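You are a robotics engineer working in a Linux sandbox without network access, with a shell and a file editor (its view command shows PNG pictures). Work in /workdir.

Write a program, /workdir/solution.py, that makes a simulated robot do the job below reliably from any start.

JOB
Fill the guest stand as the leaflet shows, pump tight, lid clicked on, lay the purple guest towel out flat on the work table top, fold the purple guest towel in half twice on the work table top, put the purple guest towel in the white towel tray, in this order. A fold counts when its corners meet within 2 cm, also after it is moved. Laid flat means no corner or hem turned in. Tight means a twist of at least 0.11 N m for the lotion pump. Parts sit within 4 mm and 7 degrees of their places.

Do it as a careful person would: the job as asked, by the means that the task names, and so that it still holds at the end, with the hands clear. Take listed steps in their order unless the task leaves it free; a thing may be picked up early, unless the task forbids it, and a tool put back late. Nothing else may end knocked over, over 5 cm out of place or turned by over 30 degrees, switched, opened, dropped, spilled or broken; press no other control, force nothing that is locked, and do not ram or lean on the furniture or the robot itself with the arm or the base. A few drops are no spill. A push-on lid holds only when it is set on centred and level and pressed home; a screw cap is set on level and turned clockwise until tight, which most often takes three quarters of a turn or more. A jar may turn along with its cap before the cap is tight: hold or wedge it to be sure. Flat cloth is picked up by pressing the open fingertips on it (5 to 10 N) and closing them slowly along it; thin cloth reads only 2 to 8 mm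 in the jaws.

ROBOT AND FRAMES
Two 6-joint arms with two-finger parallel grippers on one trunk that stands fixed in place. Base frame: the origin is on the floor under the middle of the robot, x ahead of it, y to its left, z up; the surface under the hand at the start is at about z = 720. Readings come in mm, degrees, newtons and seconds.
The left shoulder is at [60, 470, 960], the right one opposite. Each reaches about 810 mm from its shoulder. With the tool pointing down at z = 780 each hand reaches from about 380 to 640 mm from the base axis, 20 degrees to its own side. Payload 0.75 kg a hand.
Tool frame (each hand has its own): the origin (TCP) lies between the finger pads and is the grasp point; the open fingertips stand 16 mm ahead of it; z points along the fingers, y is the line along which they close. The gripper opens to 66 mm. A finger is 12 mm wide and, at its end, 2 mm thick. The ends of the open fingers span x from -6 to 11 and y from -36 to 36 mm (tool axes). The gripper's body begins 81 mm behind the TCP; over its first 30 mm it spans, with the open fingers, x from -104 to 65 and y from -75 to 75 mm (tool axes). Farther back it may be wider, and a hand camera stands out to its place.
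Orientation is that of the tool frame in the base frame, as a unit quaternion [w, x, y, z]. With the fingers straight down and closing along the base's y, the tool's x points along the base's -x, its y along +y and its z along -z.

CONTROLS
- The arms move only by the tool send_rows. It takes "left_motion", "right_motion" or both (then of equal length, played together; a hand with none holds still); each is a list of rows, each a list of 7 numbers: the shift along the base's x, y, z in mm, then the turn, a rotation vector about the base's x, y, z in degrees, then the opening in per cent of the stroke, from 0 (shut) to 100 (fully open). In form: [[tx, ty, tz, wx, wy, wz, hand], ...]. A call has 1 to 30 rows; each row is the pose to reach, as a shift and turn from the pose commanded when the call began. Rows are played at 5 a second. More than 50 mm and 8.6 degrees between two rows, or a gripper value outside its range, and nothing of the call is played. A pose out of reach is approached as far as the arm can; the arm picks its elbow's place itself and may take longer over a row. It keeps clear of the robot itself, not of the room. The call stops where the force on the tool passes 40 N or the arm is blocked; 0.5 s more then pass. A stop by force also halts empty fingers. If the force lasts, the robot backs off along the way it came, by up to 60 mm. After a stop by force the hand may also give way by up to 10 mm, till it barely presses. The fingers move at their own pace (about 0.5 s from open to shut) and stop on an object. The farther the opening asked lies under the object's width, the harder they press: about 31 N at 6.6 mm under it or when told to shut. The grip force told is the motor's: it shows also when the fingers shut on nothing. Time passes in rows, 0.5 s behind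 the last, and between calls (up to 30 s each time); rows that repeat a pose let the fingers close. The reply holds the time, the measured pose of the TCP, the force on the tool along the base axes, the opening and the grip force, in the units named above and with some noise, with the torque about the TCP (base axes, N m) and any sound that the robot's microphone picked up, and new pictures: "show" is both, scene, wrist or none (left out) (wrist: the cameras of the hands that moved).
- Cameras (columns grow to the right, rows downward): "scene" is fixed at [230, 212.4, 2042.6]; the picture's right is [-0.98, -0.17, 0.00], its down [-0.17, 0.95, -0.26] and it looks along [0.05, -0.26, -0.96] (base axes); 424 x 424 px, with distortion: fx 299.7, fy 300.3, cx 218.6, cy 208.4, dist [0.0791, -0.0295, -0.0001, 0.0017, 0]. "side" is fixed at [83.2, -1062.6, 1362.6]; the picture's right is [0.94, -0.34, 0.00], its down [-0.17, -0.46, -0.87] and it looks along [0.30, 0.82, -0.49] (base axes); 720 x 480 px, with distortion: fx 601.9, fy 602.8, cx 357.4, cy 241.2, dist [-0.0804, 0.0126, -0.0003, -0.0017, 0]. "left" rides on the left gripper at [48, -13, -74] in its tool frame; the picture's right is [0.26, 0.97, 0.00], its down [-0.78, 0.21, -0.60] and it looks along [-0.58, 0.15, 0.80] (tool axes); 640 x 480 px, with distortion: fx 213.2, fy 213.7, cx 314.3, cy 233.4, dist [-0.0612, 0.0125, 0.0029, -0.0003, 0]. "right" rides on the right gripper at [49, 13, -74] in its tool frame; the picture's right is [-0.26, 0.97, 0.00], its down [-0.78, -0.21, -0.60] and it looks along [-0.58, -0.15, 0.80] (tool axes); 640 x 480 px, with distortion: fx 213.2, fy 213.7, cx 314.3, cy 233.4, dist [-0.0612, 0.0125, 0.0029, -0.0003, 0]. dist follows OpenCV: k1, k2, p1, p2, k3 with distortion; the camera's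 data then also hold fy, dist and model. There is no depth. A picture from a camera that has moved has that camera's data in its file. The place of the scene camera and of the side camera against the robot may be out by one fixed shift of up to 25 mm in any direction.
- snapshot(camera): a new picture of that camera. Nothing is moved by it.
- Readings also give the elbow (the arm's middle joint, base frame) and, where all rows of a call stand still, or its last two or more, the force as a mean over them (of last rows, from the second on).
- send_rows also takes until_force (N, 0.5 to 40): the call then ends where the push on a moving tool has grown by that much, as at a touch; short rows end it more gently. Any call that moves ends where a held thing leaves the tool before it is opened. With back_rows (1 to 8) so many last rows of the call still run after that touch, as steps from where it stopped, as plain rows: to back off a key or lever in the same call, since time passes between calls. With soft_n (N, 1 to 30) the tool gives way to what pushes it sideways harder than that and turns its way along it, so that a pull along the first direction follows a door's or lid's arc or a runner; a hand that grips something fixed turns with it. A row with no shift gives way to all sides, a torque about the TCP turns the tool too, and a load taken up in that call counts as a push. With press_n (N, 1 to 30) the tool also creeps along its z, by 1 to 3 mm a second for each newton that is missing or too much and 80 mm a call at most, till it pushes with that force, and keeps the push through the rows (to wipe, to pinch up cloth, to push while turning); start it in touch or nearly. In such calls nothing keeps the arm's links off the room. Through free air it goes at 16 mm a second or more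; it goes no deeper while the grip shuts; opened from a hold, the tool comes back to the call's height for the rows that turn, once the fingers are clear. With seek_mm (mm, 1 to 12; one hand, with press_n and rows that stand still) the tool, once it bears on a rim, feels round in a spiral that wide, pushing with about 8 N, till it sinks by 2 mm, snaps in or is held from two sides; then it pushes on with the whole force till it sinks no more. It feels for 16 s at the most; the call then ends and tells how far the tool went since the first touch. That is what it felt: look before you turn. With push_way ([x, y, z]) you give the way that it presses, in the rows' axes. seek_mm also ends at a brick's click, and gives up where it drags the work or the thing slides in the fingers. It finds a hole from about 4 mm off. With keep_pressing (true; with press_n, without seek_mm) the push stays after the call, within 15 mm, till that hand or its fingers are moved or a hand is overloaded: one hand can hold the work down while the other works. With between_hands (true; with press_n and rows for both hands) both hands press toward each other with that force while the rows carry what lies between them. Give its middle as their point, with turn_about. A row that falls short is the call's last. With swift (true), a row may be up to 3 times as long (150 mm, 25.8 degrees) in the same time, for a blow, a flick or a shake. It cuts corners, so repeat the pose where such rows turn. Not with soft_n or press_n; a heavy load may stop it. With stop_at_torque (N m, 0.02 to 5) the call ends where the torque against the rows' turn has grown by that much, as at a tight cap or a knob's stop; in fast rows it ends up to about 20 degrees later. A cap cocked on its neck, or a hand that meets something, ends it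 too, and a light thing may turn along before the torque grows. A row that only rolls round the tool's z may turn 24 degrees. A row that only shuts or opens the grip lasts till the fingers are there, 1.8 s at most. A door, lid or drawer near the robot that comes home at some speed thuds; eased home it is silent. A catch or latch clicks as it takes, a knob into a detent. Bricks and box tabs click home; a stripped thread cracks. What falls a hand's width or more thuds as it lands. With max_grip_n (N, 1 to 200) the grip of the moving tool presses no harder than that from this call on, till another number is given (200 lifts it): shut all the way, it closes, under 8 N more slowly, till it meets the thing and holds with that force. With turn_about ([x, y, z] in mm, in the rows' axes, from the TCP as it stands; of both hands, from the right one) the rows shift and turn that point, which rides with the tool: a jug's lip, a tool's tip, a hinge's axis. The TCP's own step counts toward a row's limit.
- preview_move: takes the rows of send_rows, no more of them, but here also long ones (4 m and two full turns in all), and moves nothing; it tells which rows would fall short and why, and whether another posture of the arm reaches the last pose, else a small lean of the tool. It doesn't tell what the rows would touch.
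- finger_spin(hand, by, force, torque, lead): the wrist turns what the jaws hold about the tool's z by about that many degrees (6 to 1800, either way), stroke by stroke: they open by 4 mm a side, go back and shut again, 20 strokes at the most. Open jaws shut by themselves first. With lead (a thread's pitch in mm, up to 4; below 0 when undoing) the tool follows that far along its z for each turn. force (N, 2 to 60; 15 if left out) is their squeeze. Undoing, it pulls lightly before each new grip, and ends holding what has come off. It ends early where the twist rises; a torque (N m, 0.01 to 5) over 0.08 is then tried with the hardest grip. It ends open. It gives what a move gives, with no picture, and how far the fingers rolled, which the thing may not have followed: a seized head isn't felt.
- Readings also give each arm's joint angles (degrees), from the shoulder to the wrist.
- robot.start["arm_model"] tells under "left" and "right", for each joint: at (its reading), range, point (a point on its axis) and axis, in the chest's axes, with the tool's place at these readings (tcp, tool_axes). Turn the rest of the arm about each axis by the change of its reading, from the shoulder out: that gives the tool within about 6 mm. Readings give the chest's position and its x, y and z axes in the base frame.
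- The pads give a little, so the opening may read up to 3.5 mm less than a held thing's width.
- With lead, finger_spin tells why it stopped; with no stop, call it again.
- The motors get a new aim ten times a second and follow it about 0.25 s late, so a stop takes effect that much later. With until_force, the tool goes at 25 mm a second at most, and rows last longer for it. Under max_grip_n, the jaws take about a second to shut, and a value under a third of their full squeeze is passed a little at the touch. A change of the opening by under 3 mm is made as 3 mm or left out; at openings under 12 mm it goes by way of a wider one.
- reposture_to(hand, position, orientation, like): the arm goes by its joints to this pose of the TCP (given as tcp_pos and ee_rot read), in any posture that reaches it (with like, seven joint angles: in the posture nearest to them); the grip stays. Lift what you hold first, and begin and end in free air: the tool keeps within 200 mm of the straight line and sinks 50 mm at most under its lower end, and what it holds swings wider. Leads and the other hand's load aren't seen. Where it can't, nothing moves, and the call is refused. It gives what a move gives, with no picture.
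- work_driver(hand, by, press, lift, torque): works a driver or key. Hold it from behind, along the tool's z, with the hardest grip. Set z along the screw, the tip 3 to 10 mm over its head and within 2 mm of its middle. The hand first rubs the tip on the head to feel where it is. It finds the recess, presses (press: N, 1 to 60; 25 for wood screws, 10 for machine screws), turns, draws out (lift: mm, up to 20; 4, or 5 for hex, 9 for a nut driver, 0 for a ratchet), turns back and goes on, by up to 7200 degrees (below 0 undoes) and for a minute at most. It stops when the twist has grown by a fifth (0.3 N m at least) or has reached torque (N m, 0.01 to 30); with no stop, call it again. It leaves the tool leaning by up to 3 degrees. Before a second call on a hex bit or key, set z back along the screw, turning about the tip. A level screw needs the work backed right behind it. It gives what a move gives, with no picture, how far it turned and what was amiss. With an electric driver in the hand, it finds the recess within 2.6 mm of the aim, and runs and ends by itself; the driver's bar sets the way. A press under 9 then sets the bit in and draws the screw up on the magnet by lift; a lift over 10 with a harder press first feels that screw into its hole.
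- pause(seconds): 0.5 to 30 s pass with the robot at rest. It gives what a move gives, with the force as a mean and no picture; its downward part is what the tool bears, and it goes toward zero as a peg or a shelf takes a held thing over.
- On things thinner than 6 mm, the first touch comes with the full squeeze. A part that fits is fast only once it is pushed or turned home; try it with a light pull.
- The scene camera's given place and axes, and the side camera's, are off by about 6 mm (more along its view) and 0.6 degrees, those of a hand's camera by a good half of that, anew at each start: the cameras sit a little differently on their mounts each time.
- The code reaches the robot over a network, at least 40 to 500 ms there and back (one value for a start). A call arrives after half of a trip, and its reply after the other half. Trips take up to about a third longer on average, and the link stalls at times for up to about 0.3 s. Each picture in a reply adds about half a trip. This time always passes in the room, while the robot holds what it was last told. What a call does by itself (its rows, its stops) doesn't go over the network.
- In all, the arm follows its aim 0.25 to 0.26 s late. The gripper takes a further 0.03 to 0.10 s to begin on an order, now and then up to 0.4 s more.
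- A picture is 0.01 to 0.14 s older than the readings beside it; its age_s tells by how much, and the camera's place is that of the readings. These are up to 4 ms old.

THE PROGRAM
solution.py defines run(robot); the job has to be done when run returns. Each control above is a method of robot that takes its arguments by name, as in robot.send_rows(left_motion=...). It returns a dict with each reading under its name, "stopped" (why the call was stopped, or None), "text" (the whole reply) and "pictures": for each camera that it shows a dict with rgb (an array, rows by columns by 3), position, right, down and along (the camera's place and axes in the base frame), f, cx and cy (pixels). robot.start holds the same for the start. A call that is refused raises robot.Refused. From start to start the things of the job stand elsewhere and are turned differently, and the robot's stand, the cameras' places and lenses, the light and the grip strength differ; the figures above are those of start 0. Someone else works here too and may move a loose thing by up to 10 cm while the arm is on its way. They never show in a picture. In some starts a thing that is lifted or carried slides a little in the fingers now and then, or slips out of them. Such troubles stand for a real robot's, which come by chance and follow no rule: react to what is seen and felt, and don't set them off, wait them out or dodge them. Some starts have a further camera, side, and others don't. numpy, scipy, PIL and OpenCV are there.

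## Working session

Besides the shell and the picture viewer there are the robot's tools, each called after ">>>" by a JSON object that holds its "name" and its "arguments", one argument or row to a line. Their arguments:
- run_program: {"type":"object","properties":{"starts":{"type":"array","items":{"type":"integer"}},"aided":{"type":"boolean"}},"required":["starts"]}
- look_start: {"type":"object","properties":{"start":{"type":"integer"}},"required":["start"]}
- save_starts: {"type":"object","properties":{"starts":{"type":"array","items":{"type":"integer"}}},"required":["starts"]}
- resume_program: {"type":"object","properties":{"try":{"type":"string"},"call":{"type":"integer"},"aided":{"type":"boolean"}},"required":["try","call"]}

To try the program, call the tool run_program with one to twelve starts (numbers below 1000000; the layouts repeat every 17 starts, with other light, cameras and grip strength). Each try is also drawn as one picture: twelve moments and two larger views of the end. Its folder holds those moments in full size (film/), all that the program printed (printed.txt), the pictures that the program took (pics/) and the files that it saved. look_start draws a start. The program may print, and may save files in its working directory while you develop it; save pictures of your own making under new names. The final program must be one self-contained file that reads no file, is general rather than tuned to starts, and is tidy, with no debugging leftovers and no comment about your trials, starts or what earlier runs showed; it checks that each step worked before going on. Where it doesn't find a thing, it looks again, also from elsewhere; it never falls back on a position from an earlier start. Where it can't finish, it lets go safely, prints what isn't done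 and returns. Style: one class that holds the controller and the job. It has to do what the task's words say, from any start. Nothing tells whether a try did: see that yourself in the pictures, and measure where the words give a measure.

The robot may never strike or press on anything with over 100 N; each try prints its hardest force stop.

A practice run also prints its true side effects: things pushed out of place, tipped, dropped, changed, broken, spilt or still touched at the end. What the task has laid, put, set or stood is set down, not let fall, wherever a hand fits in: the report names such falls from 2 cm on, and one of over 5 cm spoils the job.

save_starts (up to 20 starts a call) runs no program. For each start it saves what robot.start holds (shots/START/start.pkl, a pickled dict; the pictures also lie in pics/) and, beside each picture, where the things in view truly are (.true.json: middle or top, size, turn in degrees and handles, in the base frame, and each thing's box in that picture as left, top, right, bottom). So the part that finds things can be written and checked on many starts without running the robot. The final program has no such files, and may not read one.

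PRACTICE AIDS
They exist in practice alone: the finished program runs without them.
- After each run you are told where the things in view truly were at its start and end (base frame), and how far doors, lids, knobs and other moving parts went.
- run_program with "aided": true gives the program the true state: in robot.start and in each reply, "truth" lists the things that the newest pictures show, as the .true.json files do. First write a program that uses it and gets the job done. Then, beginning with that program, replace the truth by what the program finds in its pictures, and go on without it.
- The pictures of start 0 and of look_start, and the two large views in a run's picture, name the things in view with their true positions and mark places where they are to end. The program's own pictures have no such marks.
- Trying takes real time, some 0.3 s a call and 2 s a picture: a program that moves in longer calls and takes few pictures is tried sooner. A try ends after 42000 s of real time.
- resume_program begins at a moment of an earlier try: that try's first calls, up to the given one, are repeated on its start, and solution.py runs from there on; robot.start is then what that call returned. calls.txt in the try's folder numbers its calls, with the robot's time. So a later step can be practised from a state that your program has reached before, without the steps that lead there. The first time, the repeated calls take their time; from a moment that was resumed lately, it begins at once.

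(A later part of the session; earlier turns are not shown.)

>>> {"name": "run_program", "arguments": {
  "starts": [62,63,64,65,66,67,68,69,70,71,72,73],
  "aided": true
}}

```text
start 62: the program ran to its end; ended at 425 s after 153 calls; force stops 0; side effects: none; picture: runs/056_start62/film.png
truly, at the start (base frame, mm): guest stand middle [460.0, -390.0, 745.0], turned -90.0 degrees; round soap dish middle [325.0, -315.0, 739.0], turned -90.0 degrees; round rose soap middle [260.0, -315.0, 736.0], turned -90.0 degrees; tooth mug middle [326.0, -388.0, 763.0], turned -90.0 degrees; guest toothbrush middle [225.0, -406.0, 736.0], turned 0.0 degrees; lotion flask middle [261.0, -372.0, 763.0], turned -90.0 degrees; cotton wool pot middle [266.0, -433.0, 745.0], turned -90.0 degrees; lotion pump middle [318.0, -470.0, 759.0], turned -90.0 degrees; wooden pot lid middle [428.0, -442.0, 756.0], turned -90.0 degrees; purple guest towel middle [376.0, -70.0, 739.0], its own corners [[294.0, 19.0, 724.0], [369.0, -93.0, 723.0], [294.0, -180.0, 723.0], [506.0, -42.0, 723.0]], 30% lying open; work table top top [550.0, -38.0, 720.0], turned -90.0 degrees; guest towel tray top [408.0, 295.0, 725.0], turned -93.0 degrees; toiletries tray middle [278.0, -390.0, 745.0], turned -90.0 degrees; white towel tray middle [408.0, 295.0, 735.0], turned -93.0 degrees
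truly, at the end (base frame, mm): guest stand middle [460.0, -390.0, 745.0], turned -90.0 degrees; round soap dish middle [325.0, -315.0, 739.0], turned -90.0 degrees; round rose soap middle [260.0, -315.0, 736.0], turned -90.0 degrees; tooth mug middle [326.0, -388.0, 763.0], turned -90.0 degrees; guest toothbrush middle [225.0, -406.0, 736.0], turned 0.0 degrees; lotion flask middle [261.0, -372.0, 763.0], turned -90.0 degrees; cotton wool pot middle [266.0, -433.0, 745.0], turned -90.0 degrees; lotion pump middle [318.0, -470.0, 759.0], turned -90.0 degrees; wooden pot lid middle [428.0, -442.0, 756.0], turned -90.0 degrees; purple guest towel middle [410.0, 296.0, 737.0], its own corners [[334.0, 227.0, 746.0], [336.0, 218.0, 731.0], [332.0, 221.0, 736.0], [341.0, 216.0, 740.0]], 25% lying open; work table top top [550.0, -38.0, 720.0], turned -90.0 degrees; guest towel tray top [408.0, 295.0, 725.0], turned -93.0 degrees; toiletries tray middle [278.0, -390.0, 745.0], turned -90.0 degrees; white towel tray middle [408.0, 295.0, 735.0], turned -93.0 degrees

start 63: the program ran to its end; ended at 480 s after 172 calls; force stops 0; side effects: none; picture: runs/056_start63/film.png
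truly, at the start (base frame, mm): guest stand middle [530.0, -392.0, 745.0], turned -93.0 degrees; round soap dish middle [375.0, -315.0, 739.0], turned -90.0 degrees; round rose soap middle [310.0, -315.0, 736.0], turned -90.0 degrees; tooth mug middle [376.0, -388.0, 763.0], turned -90.0 degrees; guest toothbrush middle [275.0, -406.0, 736.0], turned 0.0 degrees; lotion flask middle [311.0, -372.0, 763.0], turned -90.0 degrees; cotton wool pot middle [316.0, -433.0, 745.0], turned -90.0 degrees; lotion pump middle [368.0, -470.0, 759.0], turned -90.0 degrees; wooden pot lid middle [496.0, -442.0, 756.0], turned -93.0 degrees; purple guest towel middle [426.0, -70.0, 739.0], its own corners [[344.0, 19.0, 724.0], [419.0, -93.0, 723.0], [344.0, -180.0, 723.0], [556.0, -42.0, 723.0]], 30% lying open; work table top top [600.0, -38.0, 720.0], turned -90.0 degrees; guest towel tray top [401.0, 290.0, 725.0], turned -101.0 degrees; toiletries tray middle [328.0, -390.0, 745.0], turned -90.0 degrees; white towel tray middle [401.0, 290.0, 735.0], turned -101.0 degrees
truly, at the end (base frame, mm): guest stand middle [530.0, -392.0, 745.0], turned -93.0 degrees; round soap dish middle [375.0, -315.0, 739.0], turned -90.0 degrees; round rose soap middle [310.0, -315.0, 736.0], turned -90.0 degrees; tooth mug middle [376.0, -388.0, 763.0], turned -90.0 degrees; guest toothbrush middle [275.0, -406.0, 736.0], turned 0.0 degrees; lotion flask middle [311.0, -372.0, 763.0], turned -90.0 degrees; cotton wool pot middle [316.0, -433.0, 745.0], turned -90.0 degrees; lotion pump middle [368.0, -470.0, 759.0], turned -90.0 degrees; wooden pot lid middle [496.0, -442.0, 756.0], turned -93.0 degrees; purple guest towel middle [403.0, 293.0, 737.0], its own corners [[322.0, 222.0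, 729.0], [327.0, 232.0, 756.0], [322.0, 225.0, 741.0], [319.0, 221.0, 736.0]], 26% lying open; work table top top [600.0, -38.0, 720.0], turned -90.0 degrees; guest towel tray top [401.0, 290.0, 725.0], turned -101.0 degrees; toiletries tray middle [328.0, -390.0, 745.0], turned -90.0 degrees; white towel tray middle [401.0, 290.0, 735.0], turned -101.0 degrees

start 64: the program ran to its end; ended at 1904 s after 627 calls; force stops 2, the hardest at 53 N; side effects: none; picture: runs/056_start64/film.png
truly, at the start (base frame, mm): guest stand middle [460.0, -490.0, 745.0], turned -90.0 degrees; round soap dish middle [325.0, -415.0, 739.0], turned -90.0 degrees; round rose soap middle [260.0, -415.0, 736.0], turned -90.0 degrees; tooth mug middle [326.0, -488.0, 763.0], turned -90.0 degrees; guest toothbrush middle [225.0, -506.0, 736.0], turned 0.0 degrees; lotion flask middle [261.0, -472.0, 763.0], turned -90.0 degrees; cotton wool pot middle [266.0, -533.0, 745.0], turned -90.0 degrees; lotion pump middle [318.0, -570.0, 759.0], turned -90.0 degrees; wooden pot lid middle [428.0, -542.0, 756.0], turned -90.0 degrees; purple guest towel middle [376.0, -170.0, 739.0], its own corners [[294.0, -81.0, 724.0], [369.0, -193.0, 723.0], [294.0, -280.0, 723.0], [506.0, -142.0, 723.0]], 30% lying open; work table top top [550.0, -138.0, 720.0], turned -90.0 degrees; guest towel tray top [363.0, 159.0, 725.0], turned -92.0 degrees; white towel tray middle [363.0, 159.0, 735.0], turned -92.0 degrees; toiletries tray middle [278.0, -490.0, 745.0], turned -90.0 degrees; guest stand leaflet middle [770.0, -351.0, 853.0], turned -99.0 degrees
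truly, at the end (base frame, mm): guest stand middle [460.0, -490.0, 745.0], turned -90.0 degrees; round soap dish middle [325.0, -415.0, 739.0], turned -90.0 degrees; round rose soap middle [260.0, -415.0, 736.0], turned -90.0 degrees; tooth mug middle [326.0, -488.0, 763.0], turned -90.0 degrees; guest toothbrush middle [225.0, -506.0, 736.0], turned 0.0 degrees; lotion flask middle [261.0, -472.0, 763.0], turned -90.0 degrees; cotton wool pot middle [266.0, -533.0, 745.0], turned -90.0 degrees; lotion pump middle [318.0, -570.0, 759.0], turned -90.0 degrees; wooden pot lid middle [428.0, -542.0, 756.0], turned -90.0 degrees; purple guest towel middle [337.0, -141.0, 732.0], its own corners [[325.0, -259.0, 733.0], [317.0, -236.0, 728.0], [326.0, -234.0, 723.0], [318.0, -253.0, 741.0]], 28% lying open; work table top top [550.0, -138.0, 720.0], turned -90.0 degrees; guest towel tray top [363.0, 159.0, 725.0], turned -92.0 degrees; toiletries tray middle [278.0, -490.0, 745.0], turned -90.0 degrees; white towel tray middle [363.0, 159.0, 735.0], turned -92.0 degrees
truly, parts that move: shipping carton left bottom flap turns from 90 (shut) to 0 (open) degrees: 0 at the start, 0 to 0 on the way, 0 at the end; shipping carton front bottom flap turns from 90 (shut) to 0 (open) degrees: 0 at the start, 0 to 0 on the way, 0 at the end
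the towel slipped
the second fold came out crooked
the towel could not be pinched up
the towel could not be pinched up
the towel could not be pinched up
the towel could not be pinched up
the towel could not be pinched up
the towel could not be pinched up
the towel could not be pinched up
the towel could not be pinched up
the towel could not be pinched up
CAPPED

start 65: the program ran to its end; ended at 1904 s after 609 calls; force stops 0; side effects: none; picture: runs/056_start65/film.png
truly, at the start (base frame, mm): guest stand middle [510.0, -390.0, 745.0], turned -90.0 degrees; round soap dish middle [363.0, -325.0, 739.0], turned -87.0 degrees; round rose soap middle [298.0, -328.0, 736.0], turned -87.0 degrees; tooth mug middle [368.0, -398.0, 763.0], turned -87.0 degrees; guest toothbrush middle [268.0, -420.0, 736.0], turned 3.0 degrees; lotion flask middle [302.0, -385.0, 763.0], turned -87.0 degrees; cotton wool pot middle [310.0, -446.0, 745.0], turned -87.0 degrees; lotion pump middle [364.0, -480.0, 759.0], turned -87.0 degrees; wooden pot lid middle [478.0, -442.0, 756.0], turned -90.0 degrees; purple guest towel middle [426.0, -70.0, 739.0], its own corners [[344.0, 19.0, 724.0], [419.0, -93.0, 723.0], [344.0, -180.0, 723.0], [556.0, -42.0, 723.0]], 30% lying open; work table top top [600.0, -38.0, 720.0], turned -90.0 degrees; guest towel tray top [429.0, 293.0, 725.0], turned -103.0 degrees; toiletries tray middle [320.0, -402.0, 745.0], turned -87.0 degrees; white towel tray middle [429.0, 293.0, 735.0], turned -103.0 degrees
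truly, at the end (base frame, mm): guest stand middle [510.0, -390.0, 745.0], turned -90.0 degrees; round soap dish middle [363.0, -325.0, 739.0], turned -87.0 degrees; round rose soap middle [298.0, -328.0, 736.0], turned -87.0 degrees; tooth mug middle [368.0, -398.0, 763.0], turned -87.0 degrees; guest toothbrush middle [268.0, -420.0, 736.0], turned 3.0 degrees; lotion flask middle [302.0, -385.0, 763.0], turned -87.0 degrees; cotton wool pot middle [310.0, -446.0, 745.0], turned -87.0 degrees; lotion pump middle [364.0, -480.0, 759.0], turned -87.0 degrees; wooden pot lid middle [478.0, -442.0, 756.0], turned -90.0 degrees; purple guest towel middle [447.0, 61.0, 733.0], its own corners [[451.0, -18.0, 723.0], [479.0, 122.0, 723.0], [245.0, 70.0, 745.0], [500.0, 127.0, 723.0]], 36% lying open; work table top top [600.0, -38.0, 720.0], turned -90.0 degrees; white towel tray middle [429.0, 293.0, 735.0], turned -103.0 degrees; toiletries tray middle [320.0, -402.0, 745.0], turned -87.0 degrees
the towel slipped
the second fold came out crooked
a corner of the towel could not be taken
a corner of the towel could not be taken
a corner of the towel could not be taken
a corner of the towel could not be taken
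a corner of the towel could not be taken
a corner of the towel could not be taken
a corner of the towel could not be taken
a corner of the towel could not be taken
a corner of the towel could not be taken
a corner of the towel could not be taken
a corner of the towel could not be taken
a corner of the towel could not be taken
a corner of the towel could not be taken
a corner of the towel could not be taken
a corner of the towel could not be taken
a corner of the towel could not be taken
a corner of the towel could not be taken
a corner of the towel could not be taken
the towel would not lie flat
a corner of the towel could not be taken
a corner of the towel could not be taken
a corner of the towel could not be taken
a corner of the towel could not be taken
a corner of the towel could not be taken
a corner of the towel could not be taken
a corner of the towel could not be taken
a corner of the towel could not be taken
a corner of the towel could not be taken
a corner of the towel could not be taken
a corner of the towel could not be taken
a corner of the towel could not be taken
a corner of the towel could not be taken
a corner of the towel could not be taken
a corner of the towel could not be taken
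a corner of the towel could not be taken
a corner of the towel could not be taken
a corner of the towel could not be taken
a corner of the towel could not be taken
a corner of the towel could not be taken
the towel would not lie flat
a corner of the towel could not be taken
a corner of the towel could not be taken
a corner of the towel could not be taken
a corner of the towel could not be taken
a corner of the towel could not be taken
a corner of the towel could not be taken
a corner of the towel could not be taken
a corner of the towel could not be taken
a corner of the towel could not be taken
CAPPED

start 66: the program ran to its end; ended at 1900 s after 676 calls; force stops 0; side effects: guest towel purple is still touched; picture: runs/056_start66/film.png
truly, at the start (base frame, mm): guest stand middle [460.0, -390.0, 745.0], turned -90.0 degrees; round soap dish middle [326.0, -322.0, 739.0], turned -91.0 degrees; round rose soap middle [261.0, -321.0, 736.0], turned -91.0 degrees; tooth mug middle [325.0, -395.0, 763.0], turned -91.0 degrees; guest toothbrush middle [224.0, -411.0, 736.0], turned -1.0 degrees; lotion flask middle [261.0, -378.0, 763.0], turned -91.0 degrees; cotton wool pot middle [264.0, -439.0, 745.0], turned -91.0 degrees; lotion pump middle [315.0, -477.0, 759.0], turned -91.0 degrees; wooden pot lid middle [428.0, -442.0, 756.0], turned -90.0 degrees; purple guest towel middle [376.0, -70.0, 739.0], its own corners [[294.0, 19.0, 724.0], [369.0, -93.0, 723.0], [294.0, -180.0, 723.0], [506.0, -42.0, 723.0]], 30% lying open; work table top top [550.0, -38.0, 720.0], turned -90.0 degrees; guest towel tray top [389.0, 272.0, 725.0], turned -73.0 degrees; toiletries tray middle [277.0, -397.0, 745.0], turned -91.0 degrees; white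 towel tray middle [389.0, 272.0, 735.0], turned -73.0 degrees
truly, at the end (base frame, mm): guest stand middle [460.0, -390.0, 745.0], turned -90.0 degrees; round soap dish middle [326.0, -322.0, 739.0], turned -91.0 degrees; round rose soap middle [261.0, -321.0, 736.0], turned -91.0 degrees; tooth mug middle [325.0, -395.0, 763.0], turned -91.0 degrees; guest toothbrush middle [224.0, -411.0, 736.0], turned -1.0 degrees; lotion flask middle [261.0, -378.0, 763.0], turned -91.0 degrees; cotton wool pot middle [264.0, -439.0, 745.0], turned -91.0 degrees; lotion pump middle [315.0, -477.0, 759.0], turned -91.0 degrees; wooden pot lid middle [428.0, -442.0, 756.0], turned -90.0 degrees; purple guest towel middle [377.0, -92.0, 726.0], its own corners [[486.0, 59.0, 736.0], [497.0, -271.0, 723.0], [293.0, -260.0, 727.0], [284.0, 62.0, 774.0]], 80% lying open; work table top top [550.0, -38.0, 720.0], turned -90.0 degrees; guest towel tray top [389.0, 272.0, 725.0], turned -73.0 degrees; toiletries tray middle [277.0, -397.0, 745.0], turned -91.0 degrees; white towel tray middle [389.0, 272.0, 735.0], turned -73.0 degrees
the towel slipped
a corner of the towel could not be taken
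a corner of the towel could not be taken
a corner of the towel could not be taken
the towel would not lie flat
a corner of the towel could not be taken
a corner of the towel could not be taken
a corner of the towel could not be taken
a corner of the towel could not be taken
CAPPED

start 67: the program ran to its end; ended at 1749 s after 579 calls; force stops 0; side effects: none; picture: runs/056_start67/film.png
truly, at the start (base frame, mm): guest stand middle [560.0, -340.0, 745.0], turned -90.0 degrees; round soap dish middle [425.0, -265.0, 739.0], turned -90.0 degrees; round rose soap middle [360.0, -265.0, 736.0], turned -90.0 degrees; tooth mug middle [426.0, -338.0, 763.0], turned -90.0 degrees; guest toothbrush middle [325.0, -356.0, 736.0], turned 0.0 degrees; lotion flask middle [361.0, -322.0, 763.0], turned -90.0 degrees; cotton wool pot middle [366.0, -383.0, 745.0], turned -90.0 degrees; lotion pump middle [418.0, -420.0, 759.0], turned -90.0 degrees; wooden pot lid middle [528.0, -392.0, 756.0], turned -90.0 degrees; purple guest towel middle [476.0, -20.0, 739.0], its own corners [[394.0, 69.0, 724.0], [469.0, -43.0, 723.0], [394.0, -130.0, 723.0], [606.0, 8.0, 723.0]], 30% lying open; work table top top [650.0, 12.0, 720.0], turned -90.0 degrees; guest towel tray top [482.0, 339.0, 725.0], turned -86.0 degrees; toiletries tray middle [378.0, -340.0, 745.0], turned -90.0 degrees
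truly, at the end (base frame, mm): guest stand middle [560.0, -340.0, 745.0], turned -90.0 degrees; round soap dish middle [425.0, -265.0, 739.0], turned -90.0 degrees; round rose soap middle [360.0, -265.0, 736.0], turned -90.0 degrees; tooth mug middle [426.0, -338.0, 763.0], turned -90.0 degrees; guest toothbrush middle [325.0, -356.0, 736.0], turned 0.0 degrees; lotion flask middle [361.0, -322.0, 763.0], turned -90.0 degrees; cotton wool pot middle [366.0, -383.0, 745.0], turned -90.0 degrees; lotion pump middle [418.0, -420.0, 759.0], turned -90.0 degrees; wooden pot lid middle [528.0, -392.0, 756.0], turned -90.0 degrees; purple guest towel middle [488.0, 341.0, 737.0], its own corners [[433.0, 258.0, 750.0], [426.0, 252.0, 729.0], [419.0, 252.0, 733.0], [435.0, 251.0, 745.0]], 26% lying open; work table top top [650.0, 12.0, 720.0], turned -90.0 degrees; guest towel tray top [482.0, 339.0, 725.0], turned -86.0 degrees; toiletries tray middle [378.0, -340.0, 745.0], turned -90.0 degrees; white towel tray middle [482.0, 339.0, 735.0], turned -86.0 degrees
the second fold came out crooked
the second fold came out crooked

start 68: the program ran to its end; ended at 478 s after 162 calls; force stops 0; side effects: none; picture: runs/056_start68/film.png
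truly, at the start (base frame, mm): guest stand middle [510.0, -390.0, 745.0], turned -90.0 degrees; round soap dish middle [369.0, -325.0, 739.0], turned -94.0 degrees; round rose soap middle [304.0, -321.0, 736.0], turned -94.0 degrees; tooth mug middle [365.0, -398.0, 763.0], turned -94.0 degrees; guest toothbrush middle [263.0, -408.0, 736.0], turned -4.0 degrees; lotion flask middle [301.0, -378.0, 763.0], turned -94.0 degrees; cotton wool pot middle [302.0, -439.0, 745.0], turned -94.0 degrees; lotion pump middle [351.0, -479.0, 759.0], turned -94.0 degrees; wooden pot lid middle [478.0, -442.0, 756.0], turned -90.0 degrees; purple guest towel middle [426.0, -70.0, 739.0], its own corners [[344.0, 19.0, 724.0], [419.0, -93.0, 723.0], [344.0, -180.0, 723.0], [556.0, -42.0, 723.0]], 30% lying open; work table top top [600.0, -38.0, 720.0], turned -90.0 degrees; guest towel tray top [456.0, 278.0, 725.0], turned -85.0 degrees; toiletries tray middle [317.0, -397.0, 745.0], turned -94.0 degrees; white towel tray middle [456.0, 278.0, 735.0], turned -85.0 degrees
truly, at the end (base frame, mm): guest stand middle [510.0, -390.0, 745.0], turned -90.0 degrees; round soap dish middle [369.0, -325.0, 739.0], turned -94.0 degrees; round rose soap middle [304.0, -321.0, 736.0], turned -94.0 degrees; tooth mug middle [365.0, -398.0, 763.0], turned -94.0 degrees; guest toothbrush middle [263.0, -408.0, 736.0], turned -4.0 degrees; lotion flask middle [301.0, -378.0, 763.0], turned -94.0 degrees; cotton wool pot middle [302.0, -439.0, 745.0], turned -94.0 degrees; lotion pump middle [351.0, -479.0, 759.0], turned -94.0 degrees; wooden pot lid middle [478.0, -442.0, 756.0], turned -90.0 degrees; purple guest towel middle [465.0, 280.0, 737.0], its own corners [[399.0, 198.0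, 735.0], [400.0, 194.0, 741.0], [393.0, 204.0, 750.0], [399.0, 198.0, 729.0]], 26% lying open; work table top top [600.0, -38.0, 720.0], turned -90.0 degrees; guest towel tray top [456.0, 278.0, 725.0], turned -85.0 degrees; toiletries tray middle [317.0, -397.0, 745.0], turned -94.0 degrees; white towel tray middle [456.0, 278.0, 735.0], turned -85.0 degrees
the towel slipped

start 69: the program ran to its end; ended at 1901 s after 665 calls; force stops 0; side effects: guest towel purple is still touched; picture: runs/056_start69/film.png
truly, at the start (base frame, mm): guest stand middle [510.0, -390.0, 745.0], turned -90.0 degrees; round soap dish middle [375.0, -315.0, 739.0], turned -90.0 degrees; round rose soap middle [310.0, -315.0, 736.0], turned -90.0 degrees; tooth mug middle [376.0, -388.0, 763.0], turned -90.0 degrees; guest toothbrush middle [275.0, -406.0, 736.0], turned 0.0 degrees; lotion flask middle [311.0, -372.0, 763.0], turned -90.0 degrees; cotton wool pot middle [316.0, -433.0, 745.0], turned -90.0 degrees; lotion pump middle [368.0, -470.0, 759.0], turned -90.0 degrees; wooden pot lid middle [478.0, -442.0, 756.0], turned -90.0 degrees; purple guest towel middle [426.0, -70.0, 739.0], its own corners [[344.0, 19.0, 724.0], [419.0, -93.0, 723.0], [344.0, -180.0, 723.0], [556.0, -42.0, 723.0]], 30% lying open; work table top top [600.0, -38.0, 720.0], turned -90.0 degrees; guest towel tray top [403.0, 280.0, 725.0], turned -89.0 degrees; toiletries tray middle [328.0, -390.0, 745.0], turned -90.0 degrees; white towel tray middle [403.0, 280.0, 735.0], turned -89.0 degrees
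truly, at the end (base frame, mm): guest stand middle [510.0, -390.0, 745.0], turned -90.0 degrees; round soap dish middle [375.0, -315.0, 739.0], turned -90.0 degrees; round rose soap middle [310.0, -315.0, 736.0], turned -90.0 degrees; tooth mug middle [376.0, -388.0, 763.0], turned -90.0 degrees; guest toothbrush middle [275.0, -406.0, 736.0], turned 0.0 degrees; lotion flask middle [311.0, -372.0, 763.0], turned -90.0 degrees; cotton wool pot middle [316.0, -433.0, 745.0], turned -90.0 degrees; lotion pump middle [368.0, -470.0, 759.0], turned -90.0 degrees; wooden pot lid middle [478.0, -442.0, 756.0], turned -90.0 degrees; purple guest towel middle [416.0, -60.0, 942.0], its own corners [[423.0, 111.0, 809.0], [424.0, -244.0, 817.0], [410.0, -226.0, 1060.0], [416.0, 108.0, 1076.0]], 16% lying open; work table top top [600.0, -38.0, 720.0], turned -90.0 degrees; guest towel tray top [403.0, 280.0, 725.0], turned -89.0 degrees; white towel tray middle [403.0, 280.0, 735.0], turned -89.0 degrees; toiletries tray middle [328.0, -390.0, 745.0], turned -90.0 degrees
a corner of the towel could not be taken
a corner of the towel could not be taken
a corner of the towel could not be taken
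a corner of the towel could not be taken
the towel's layers have shifted
CAPPED

start 70: the program ran to its end; ended at 1901 s after 693 calls; force stops 0; side effects: none; picture: runs/056_start70/film.png
truly, at the start (base frame, mm): guest stand middle [510.0, -440.0, 745.0], turned -90.0 degrees; round soap dish middle [373.0, -388.0, 739.0], turned -94.0 degrees; round rose soap middle [308.0, -383.0, 736.0], turned -94.0 degrees; tooth mug middle [369.0, -460.0, 763.0], turned -94.0 degrees; guest toothbrush middle [267.0, -470.0, 736.0], turned -4.0 degrees; lotion flask middle [305.0, -440.0, 763.0], turned -94.0 degrees; cotton wool pot middle [306.0, -501.0, 745.0], turned -94.0 degrees; lotion pump middle [354.0, -542.0, 759.0], turned -94.0 degrees; wooden pot lid middle [478.0, -492.0, 756.0], turned -90.0 degrees; purple guest towel middle [426.0, -120.0, 739.0], its own corners [[344.0, -31.0, 724.0], [419.0, -143.0, 723.0], [344.0, -230.0, 723.0], [556.0, -92.0, 723.0]], 30% lying open; work table top top [600.0, -88.0, 720.0], turned -90.0 degrees; guest towel tray top [414.0, 245.0, 725.0], turned -58.0 degrees; toiletries tray middle [321.0, -459.0, 745.0], turned -94.0 degrees; white towel tray middle [414.0, 245.0, 735.0], turned -58.0 degrees
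truly, at the end (base frame, mm): guest stand middle [512.0, -440.0, 745.0], turned -91.0 degrees; round soap dish middle [373.0, -388.0, 739.0], turned -94.0 degrees; round rose soap middle [308.0, -383.0, 736.0], turned -94.0 degrees; tooth mug middle [369.0, -460.0, 763.0], turned -94.0 degrees; guest toothbrush middle [267.0, -470.0, 736.0], turned -4.0 degrees; lotion flask middle [305.0, -440.0, 763.0], turned -94.0 degrees; cotton wool pot middle [306.0, -501.0, 745.0], turned -94.0 degrees; lotion pump middle [354.0, -542.0, 759.0], turned -94.0 degrees; wooden pot lid middle [479.0, -491.0, 756.0], turned -91.0 degrees; purple guest towel middle [400.0, -134.0, 734.0], its own corners [[364.0, -191.0, 723.0], [332.0, 37.0, 723.0], [393.0, -70.0, 723.0], [436.0, -185.0, 722.0]], 40% lying open; work table top top [600.0, -88.0, 720.0], turned -90.0 degrees; guest towel tray top [421.0, 237.0, 725.0], turned -56.0 degrees; toiletries tray middle [321.0, -459.0, 745.0], turned -94.0 degrees; white towel tray middle [421.0, 237.0, 735.0], turned -56.0 degrees
the towel's layers have shifted
the towel could not be pinched up
the towel could not be pinched up
the towel slipped
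a corner of the towel could not be taken
a corner of the towel could not be taken
the towel's layers have shifted
the towel could not be pinched up
the towel could not be pinched up
the towel could not be pinched up
CAPPED

start 71: the program ran to its end; ended at 1901 s after 648 calls; force stops 0; side effects: none; picture: runs/056_start71/film.png
truly, at the start (base frame, mm): guest stand middle [510.0, -340.0, 745.0], turned -90.0 degrees; round soap dish middle [367.0, -277.0, 739.0], turned -89.0 degrees; round rose soap middle [302.0, -278.0, 736.0], turned -89.0 degrees; tooth mug middle [369.0, -350.0, 763.0], turned -89.0 degrees; guest toothbrush middle [268.0, -369.0, 736.0], turned 1.0 degrees; lotion flask middle [304.0, -335.0, 763.0], turned -89.0 degrees; cotton wool pot middle [310.0, -396.0, 745.0], turned -89.0 degrees; lotion pump middle [362.0, -432.0, 759.0], turned -89.0 degrees; wooden pot lid middle [478.0, -392.0, 756.0], turned -90.0 degrees; purple guest towel middle [426.0, -20.0, 739.0], its own corners [[344.0, 69.0, 724.0], [419.0, -43.0, 723.0], [344.0, -130.0, 723.0], [556.0, 8.0, 723.0]], 30% lying open; work table top top [600.0, 12.0, 720.0], turned -90.0 degrees; guest towel tray top [449.0, 334.0, 725.0], turned -99.0 degrees; toiletries tray middle [321.0, -353.0, 745.0], turned -89.0 degrees; white towel tray middle [449.0, 334.0, 735.0], turned -99.0 degrees
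truly, at the end (base frame, mm): guest stand middle [510.0, -340.0, 745.0], turned -90.0 degrees; round soap dish middle [367.0, -277.0, 739.0], turned -89.0 degrees; round rose soap middle [302.0, -278.0, 736.0], turned -89.0 degrees; tooth mug middle [369.0, -350.0, 763.0], turned -89.0 degrees; guest toothbrush middle [268.0, -370.0, 736.0], turned 1.0 degrees; lotion flask middle [304.0, -335.0, 763.0], turned -89.0 degrees; cotton wool pot middle [310.0, -396.0, 745.0], turned -89.0 degrees; lotion pump middle [362.0, -432.0, 759.0], turned -89.0 degrees; wooden pot lid middle [478.0, -392.0, 756.0], turned -90.0 degrees; purple guest towel middle [349.0, -173.0, 734.0], its own corners [[349.0, -237.0, 731.0], [328.0, -278.0, 764.0], [372.0, -256.0, 774.0], [364.0, -257.0, 768.0]], 28% lying open; work table top top [600.0, 12.0, 720.0], turned -90.0 degrees; guest towel tray top [449.0, 334.0, 725.0], turned -99.0 degrees; toiletries tray middle [321.0, -353.0, 745.0], turned -89.0 degrees
a corner of the towel could not be taken
a corner of the towel could not be taken
the second fold came out crooked
the towel could not be pinched up
the towel could not be pinched up
the towel could not be pinched up
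the towel could not be pinched up
the towel could not be pinched up
the towel could not be pinched up
the towel could not be pinched up
the towel could not be pinched up
the towel could not be pinched up
the left arm was stopped: out of reach
the towel could not be pinched up
the towel could not be pinched up
CAPPED

start 72: the program ran to its end; ended at 456 s after 165 calls; force stops 0; side effects: none; picture: runs/056_start72/film.png
truly, at the start (base frame, mm): guest stand middle [460.0, -390.0, 745.0], turned -90.0 degrees; round soap dish middle [309.0, -333.0, 739.0], turned -85.0 degrees; round rose soap middle [244.0, -338.0, 736.0], turned -85.0 degrees; tooth mug middle [316.0, -406.0, 763.0], turned -85.0 degrees; guest toothbrush middle [217.0, -432.0, 736.0], turned 5.0 degrees; lotion flask middle [250.0, -395.0, 763.0], turned -85.0 degrees; cotton wool pot middle [260.0, -455.0, 745.0], turned -85.0 degrees; lotion pump middle [314.0, -488.0, 759.0], turned -85.0 degrees; wooden pot lid middle [428.0, -442.0, 756.0], turned -90.0 degrees; purple guest towel middle [376.0, -70.0, 739.0], its own corners [[294.0, 19.0, 724.0], [369.0, -93.0, 723.0], [294.0, -180.0, 723.0], [506.0, -42.0, 723.0]], 30% lying open; work table top top [550.0, -38.0, 720.0], turned -90.0 degrees; guest towel tray top [352.0, 260.0, 725.0], turned -85.0 degrees; toiletries tray middle [268.0, -412.0, 745.0], turned -85.0 degrees; white towel tray middle [352.0, 260.0, 735.0], turned -85.0 degrees
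truly, at the end (base frame, mm): guest stand middle [460.0, -390.0, 745.0], turned -90.0 degrees; round soap dish middle [309.0, -333.0, 739.0], turned -85.0 degrees; round rose soap middle [244.0, -338.0, 736.0], turned -85.0 degrees; tooth mug middle [316.0, -406.0, 763.0], turned -85.0 degrees; guest toothbrush middle [217.0, -432.0, 736.0], turned 5.0 degrees; lotion flask middle [250.0, -395.0, 763.0], turned -85.0 degrees; cotton wool pot middle [260.0, -455.0, 745.0], turned -85.0 degrees; lotion pump middle [314.0, -488.0, 759.0], turned -85.0 degrees; wooden pot lid middle [428.0, -442.0, 756.0], turned -90.0 degrees; purple guest towel middle [353.0, 267.0, 738.0], its own corners [[300.0, 183.0, 728.0], [299.0, 172.0, 753.0], [302.0, 171.0, 739.0], [302.0, 179.0, 734.0]], 26% lying open; work table top top [550.0, -38.0, 720.0], turned -90.0 degrees; guest towel tray top [352.0, 260.0, 725.0], turned -85.0 degrees; toiletries tray middle [268.0, -412.0, 745.0], turned -85.0 degrees; white towel tray middle [352.0, 260.0, 735.0], turned -85.0 degrees
a corner of the towel could not be taken

start 73: the program ran to its end; ended at 500 s after 177 calls; force stops 0; side effects: none; picture: runs/056_start73/film.png
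truly, at the start (base frame, mm): guest stand middle [460.0, -390.0, 745.0], turned -90.0 degrees; round soap dish middle [325.0, -315.0, 739.0], turned -90.0 degrees; round rose soap middle [260.0, -315.0, 736.0], turned -90.0 degrees; tooth mug middle [326.0, -388.0, 763.0], turned -90.0 degrees; guest toothbrush middle [225.0, -406.0, 736.0], turned 0.0 degrees; lotion flask middle [261.0, -372.0, 763.0], turned -90.0 degrees; cotton wool pot middle [266.0, -433.0, 745.0], turned -90.0 degrees; lotion pump middle [318.0, -470.0, 759.0], turned -90.0 degrees; wooden pot lid middle [428.0, -442.0, 756.0], turned -90.0 degrees; purple guest towel middle [376.0, -70.0, 739.0], its own corners [[294.0, 19.0, 724.0], [369.0, -93.0, 723.0], [294.0, -180.0, 723.0], [506.0, -42.0, 723.0]], 30% lying open; work table top top [550.0, -38.0, 720.0], turned -90.0 degrees; guest towel tray top [403.0, 285.0, 725.0], turned -123.0 degrees; toiletries tray middle [278.0, -390.0, 745.0], turned -90.0 degrees; white towel tray middle [403.0, 285.0, 735.0], turned -123.0 degrees
truly, at the end (base frame, mm): guest stand middle [460.0, -390.0, 745.0], turned -90.0 degrees; round soap dish middle [325.0, -315.0, 739.0], turned -90.0 degrees; round rose soap middle [260.0, -315.0, 736.0], turned -90.0 degrees; tooth mug middle [326.0, -388.0, 763.0], turned -90.0 degrees; guest toothbrush middle [225.0, -406.0, 736.0], turned 0.0 degrees; lotion flask middle [261.0, -372.0, 763.0], turned -90.0 degrees; cotton wool pot middle [266.0, -433.0, 745.0], turned -90.0 degrees; lotion pump middle [318.0, -470.0, 759.0], turned -90.0 degrees; wooden pot lid middle [428.0, -442.0, 756.0], turned -90.0 degrees; purple guest towel middle [408.0, 295.0, 737.0], its own corners [[301.0, 268.0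, 731.0], [312.0, 268.0, 754.0], [313.0, 261.0, 742.0], [302.0, 271.0, 739.0]], 27% lying open; work table top top [550.0, -38.0, 720.0], turned -90.0 degrees; guest towel tray top [406.0, 289.0, 725.0], turned -123.0 degrees; toiletries tray middle [278.0, -390.0, 745.0], turned -90.0 degrees; white towel tray middle [406.0, 289.0, 735.0], turned -123.0 degrees
a corner of the towel could not be taken
```

```bash
cd /workdir/dev; for s in 62 63 64 65 67 68 69 70 71 72 73; do echo "== $s"; grep -E "^(NOTE (layers|stowed)|FOLDED|TRAY|END|  folded)" ../runs/056_start$s/log.txt | cut -c1-125; done; grep -A42 -m1 "crooked" ../runs/056_start64/log.txt | cut -c1-170
```

```text
== 62
  folded 179.79647323225046
FOLDED SPREAD 13.0 135 (135) [[286, -136, 743], [286, -139, 725], [282, -145, 732], [291, -148, 736]] 0.26 754.0 gap 66.0 63.
NOTE layers 12 14 136
TRAY SPREAD 13.0 148 (148) [[334, 227, 746], [336, 218, 731], [332, 221, 736], [341, 216, 740]] 0.25 757.0 gap 45.8 63.4
NOTE stowed [178.3 145.4] [ 76.9  94.2 720. ]
NOTE layers 12 11 151
END SPREAD 13.0 153 (153) [[334, 227, 746], [336, 218, 731], [332, 221, 736], [341, 216, 740]] 0.25 757.0 gap 63.7 63.4
== 63
  folded 178.5035874667887
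FOLDED SPREAD 15.0 154 (154) [[273, -146, 724], [276, -135, 751], [269, -142, 738], [269, -148, 731]] 0.26 756.0 gap 65.9 65.
NOTE layers 14 15 155
TRAY SPREAD 14.0 167 (167) [[322, 222, 729], [327, 232, 756], [322, 225, 741], [319, 221, 736]] 0.26 758.0 gap 45.9 65.9
NOTE stowed [177.7 141.8] [ 75.6  93.9 720. ]
NOTE layers 18 14 170
END SPREAD 14.0 172 (172) [[322, 222, 729], [327, 232, 756], [322, 225, 741], [319, 221, 736]] 0.26 758.0 gap 66.1 65.9
== 64
  folded 182.83854964215107
FOLDED SPREAD 25.0 191 (191) [[277, -206, 738], [275, -181, 729], [281, -182, 723], [291, -196, 743]] 0.27 758.0 gap 65.9 65.
NOTE layers 13 22 192
NOTE layers 14 21 193
== 65
  folded 182.50476386576966
FOLDED SPREAD 16.0 230 (230) [[282, -139, 731], [278, -144, 736], [289, -133, 747], [280, -137, 726]] 0.26 753.0 gap 66.0 65.
NOTE layers 18 30 231
NOTE layers 15 25 232
== 67
  folded 181.74197862512298
FOLDED SPREAD 26.0 175 (175) [[321, -124, 744], [316, -116, 723], [313, -116, 729], [328, -137, 737]] 0.27 751.0 gap 65.9 63.
NOTE layers 15 29 176
NOTE layers 12 41 177
  folded 179.659021447263
FOLDED SPREAD 27.0 354 (354) [[294, -125, 729], [307, -149, 735], [305, -138, 744], [297, -125, 723]] 0.27 751.0 gap 65.9 65.
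NOTE layers 12 30 355
NOTE layers 16 31 356
  folded 176.4805911162611
FOLDED SPREAD 18.0 561 (561) [[295, -126, 745], [287, -131, 725], [278, -131, 729], [293, -134, 741]] 0.27 752.0 gap 65.9 65.
NOTE layers 15 19 562
TRAY SPREAD 16.0 574 (574) [[433, 258, 750], [426, 252, 729], [419, 252, 733], [435, 251, 745]] 0.26 761.0 gap 45.8 65.5
NOTE stowed [176.9 153.4] [ 85.3  91.6 720. ]
NOTE layers 13 20 577
END SPREAD 16.0 579 (579) [[433, 258, 750], [426, 252, 729], [419, 252, 733], [435, 251, 745]] 0.26 761.0 gap 65.9 65.5
== 68
  folded 178.14167250894073
FOLDED SPREAD 17.0 143 (143) [[268, -127, 731], [271, -135, 735], [262, -120, 747], [268, -125, 725]] 0.26 750.0 gap 66.0 63.
NOTE layers 12 20 144
TRAY SPREAD 12.0 157 (157) [[399, 198, 735], [400, 194, 741], [393, 204, 750], [399, 198, 729]] 0.26 754.0 gap 46.0 63.7
NOTE stowed [180.4 147.1] [ 86.4  98.2 720. ]
NOTE layers 8 15 160
END SPREAD 12.0 162 (162) [[399, 198, 735], [400, 194, 741], [393, 204, 750], [399, 198, 729]] 0.26 754.0 gap 66.0 63.7
== 69
  folded 181.30264983435802
FOLDED SPREAD 14.0 441 (441) [[307, -138, 723], [294, -142, 742], [299, -144, 736], [304, -142, 729]] 0.27 753.0 gap 65.5 65.
NOTE layers 6 2 442
TRAY SPREAD 16.0 455 (455) [[348, 208, 728], [334, 215, 746], [341, 211, 741], [346, 210, 734]] 0.27 759.0 gap 46.5 65.5
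NOTE stowed [176.7 157.7] [ 88.2 104.5 720. ]
== 70
  folded 183.203706650303
FOLDED SPREAD 11.0 147 (147) [[250, -134, 734], [255, -135, 729], [261, -132, 723], [253, -126, 747]] 0.26 757.0 gap 65.7 63.
NOTE layers 16 23 148
NOTE layers 17 18 149
TRAY SPREAD 10.0 161 (161) [[410, 144, 740], [411, 146, 734], [413, 149, 728], [405, 153, 753]] 0.26 758.0 gap 46.2 63.5
NOTE stowed [196.1 149.2] [ 96.2 109.  720. ]
  folded 182.0
FOLDED SPREAD 12.0 535 (535) [[260, -150, 723], [255, -141, 745], [260, -149, 737], [259, -152, 731]] 0.27 753.0 gap 65.9 65.
NOTE layers 8 9 536
TRAY SPREAD 21.0 548 (548) [[422, 139, 728], [403, 148, 746], [415, 145, 741], [419, 142, 736]] 0.26 760.0 gap 46.4 65.5
NOTE stowed [195.3 151.6] [ 88.9 109.5 720. ]
== 71
  folded 189.09526191502357
FOLDED SPREAD 15.0 147 (147) [[279, -151, 723], [283, -150, 743], [292, -158, 735], [286, -151, 734]] 0.27 754.0 gap 66.0 63.
NOTE layers 12 48 148
NOTE layers 17 51 149
== 72
  folded 182.56057079188164
FOLDED SPREAD 11.0 147 (147) [[281, -123, 723], [278, -131, 748], [277, -133, 734], [279, -128, 729]] 0.26 758.0 gap 66.1 63.
NOTE layers 6 4 148
TRAY SPREAD 12.0 160 (160) [[300, 183, 728], [299, 172, 753], [302, 171, 739], [302, 179, 734]] 0.26 763.0 gap 46.4 63.9
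NOTE stowed [187.6 145.4] [ 80.7  98.9 720. ]
NOTE layers 6 2 163
END SPREAD 12.0 165 (165) [[300, 183, 728], [299, 172, 753], [302, 171, 739], [302, 179, 734]] 0.26 763.0 gap 66.1 63.9
== 73
  folded 181.86242951889275
FOLDED SPREAD 12.0 158 (158) [[282, -133, 724], [287, -128, 750], [292, -133, 737], [281, -128, 733]] 0.27 754.0 gap 66.1 65.
NOTE layers 9 9 159
TRAY SPREAD 15.0 171 (171) [[301, 268, 731], [312, 268, 754], [313, 261, 742], [302, 271, 739]] 0.27 763.0 gap 46.4 65.8
NOTE stowed [179.6 144.6] [ 75.3 101.5 720. ]
NOTE layers 25 29 174
NOTE layers 14 13 175
END SPREAD 15.0 177 (177) [[301, 268, 731], [312, 268, 754], [313, 261, 742], [302, 271, 739]] 0.27 763.0 gap 66.1 65.8
NOTE the second fold came out crooked 193 556.0
outline 0.27 [([278, -212], 89, 4), ([416, -200], 80, 4), ([398, -9], 92, 7), ([258, -21], 86, 4)]
seen 195 (195) [[277, -206, 738], [275, -181, 729], [281, -182, 723], [291, -196, 743]] 0.27 758.0 gap 65.9 65.7
  pressed left 55 36 [ 0.3 -3.5 10.1] [-1.6, 4.0, 7.1]
  closed 0.0
  pressed left 55 36 [ 1.2 -4.  10.1] [-1.2, 5.1, 8.4]
  closed 0.0
  pressed left 55 36 [ 1.  -3.8  9.6] [-1.4, 3.5, 10.5]
  closed 0.0
  pressed left 55 36 [ 2.1 -4.7 10. ] [0.4, -0.4, 13.8]
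  closed 0.0
  pressed left 55 36 [ 3.1 -5.6  9.9] [-0.2, -0.7, 18.6]
  closed 0.0
NOTE the towel could not be pinched up 227 641.1
outline 0.27 [([291, -245], 91, 3), ([426, -214], 79, 5), ([380, -27], 89, 6), ([242, -62], 88, 5)]
seen 230 (230) [[291, -239, 736], [286, -216, 729], [292, -215, 723], [296, -229, 743]] 0.28 752.0 gap 65.9 65.7
  pressed left 71 48 [ 1.5 -5.7 11.8] [0.9, -2.2, 6.0]
  closed 0.0
  pressed left 71 48 [ 1.4 -3.7 12. ] [1.8, -5.8, 5.5]
  closed 0.0
  pressed left 71 48 [ 2.1 -4.  11.4] [0.9, -4.7, 8.4]
  closed 0.0
  pressed left 71 48 [-0.9 -0.6 10.3] [-1.3, 3.3, 16.5]
  closed 0.0
  pressed left 71 48 [-0.2  0.5  9.8] [-1.7, 3.2, 20.9]
  closed 0.0
NOTE the towel could not be pinched up 262 730.4
outline 0.27 [([312, -265], 91, 3), ([439, -215], 84, 7), ([363, -38], 96, 5), ([233, -93], 89, 5)]
seen 265 (265) [[312, -261, 735], [304, -238, 729], [310, -236, 723], [312, -253, 743]] 0.28 752.0 gap 63.5 65.7
  pressed left 83 52 [ 2.6 -8.8 31.9] [4.4, -13.8, -4.8]
  closed 0.0
  pressed left 83 52 [ 4.4 -6.8 35.8] [2.4, -8.3, -3.9]
  closed 0.0
  pressed left 83 52 [ 0.9 -3.1 26.1] [-0.4, -2.2, -1.4]
  closed 0.0
  pressed left 83 52 [-0.2  3.2 13.6] [1.6, -4.0, -2.2]
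  closed 0.0
  pressed left 83 52 [-2.7  6.1  9.5] [4.6, -13.8, -1.7]
  closed 0.0
NOTE the towel could not be pinched up 299 826.9
outline 0.27 [([320, -267], 84, 6), ([443, -208], 95, 4), ([360, -35], 97, 5), ([235, -98], 95, 4)]
seen 302 (302) [[325, -259, 733], [317, -236, 728], [326, -234, 723], [318, -253, 741]] 0.28 751.0 gap 63.6 65.7
  pressed left 79 40 [  8.9 -20.6 120.4] [4.9, -14.2, -4.1]
```

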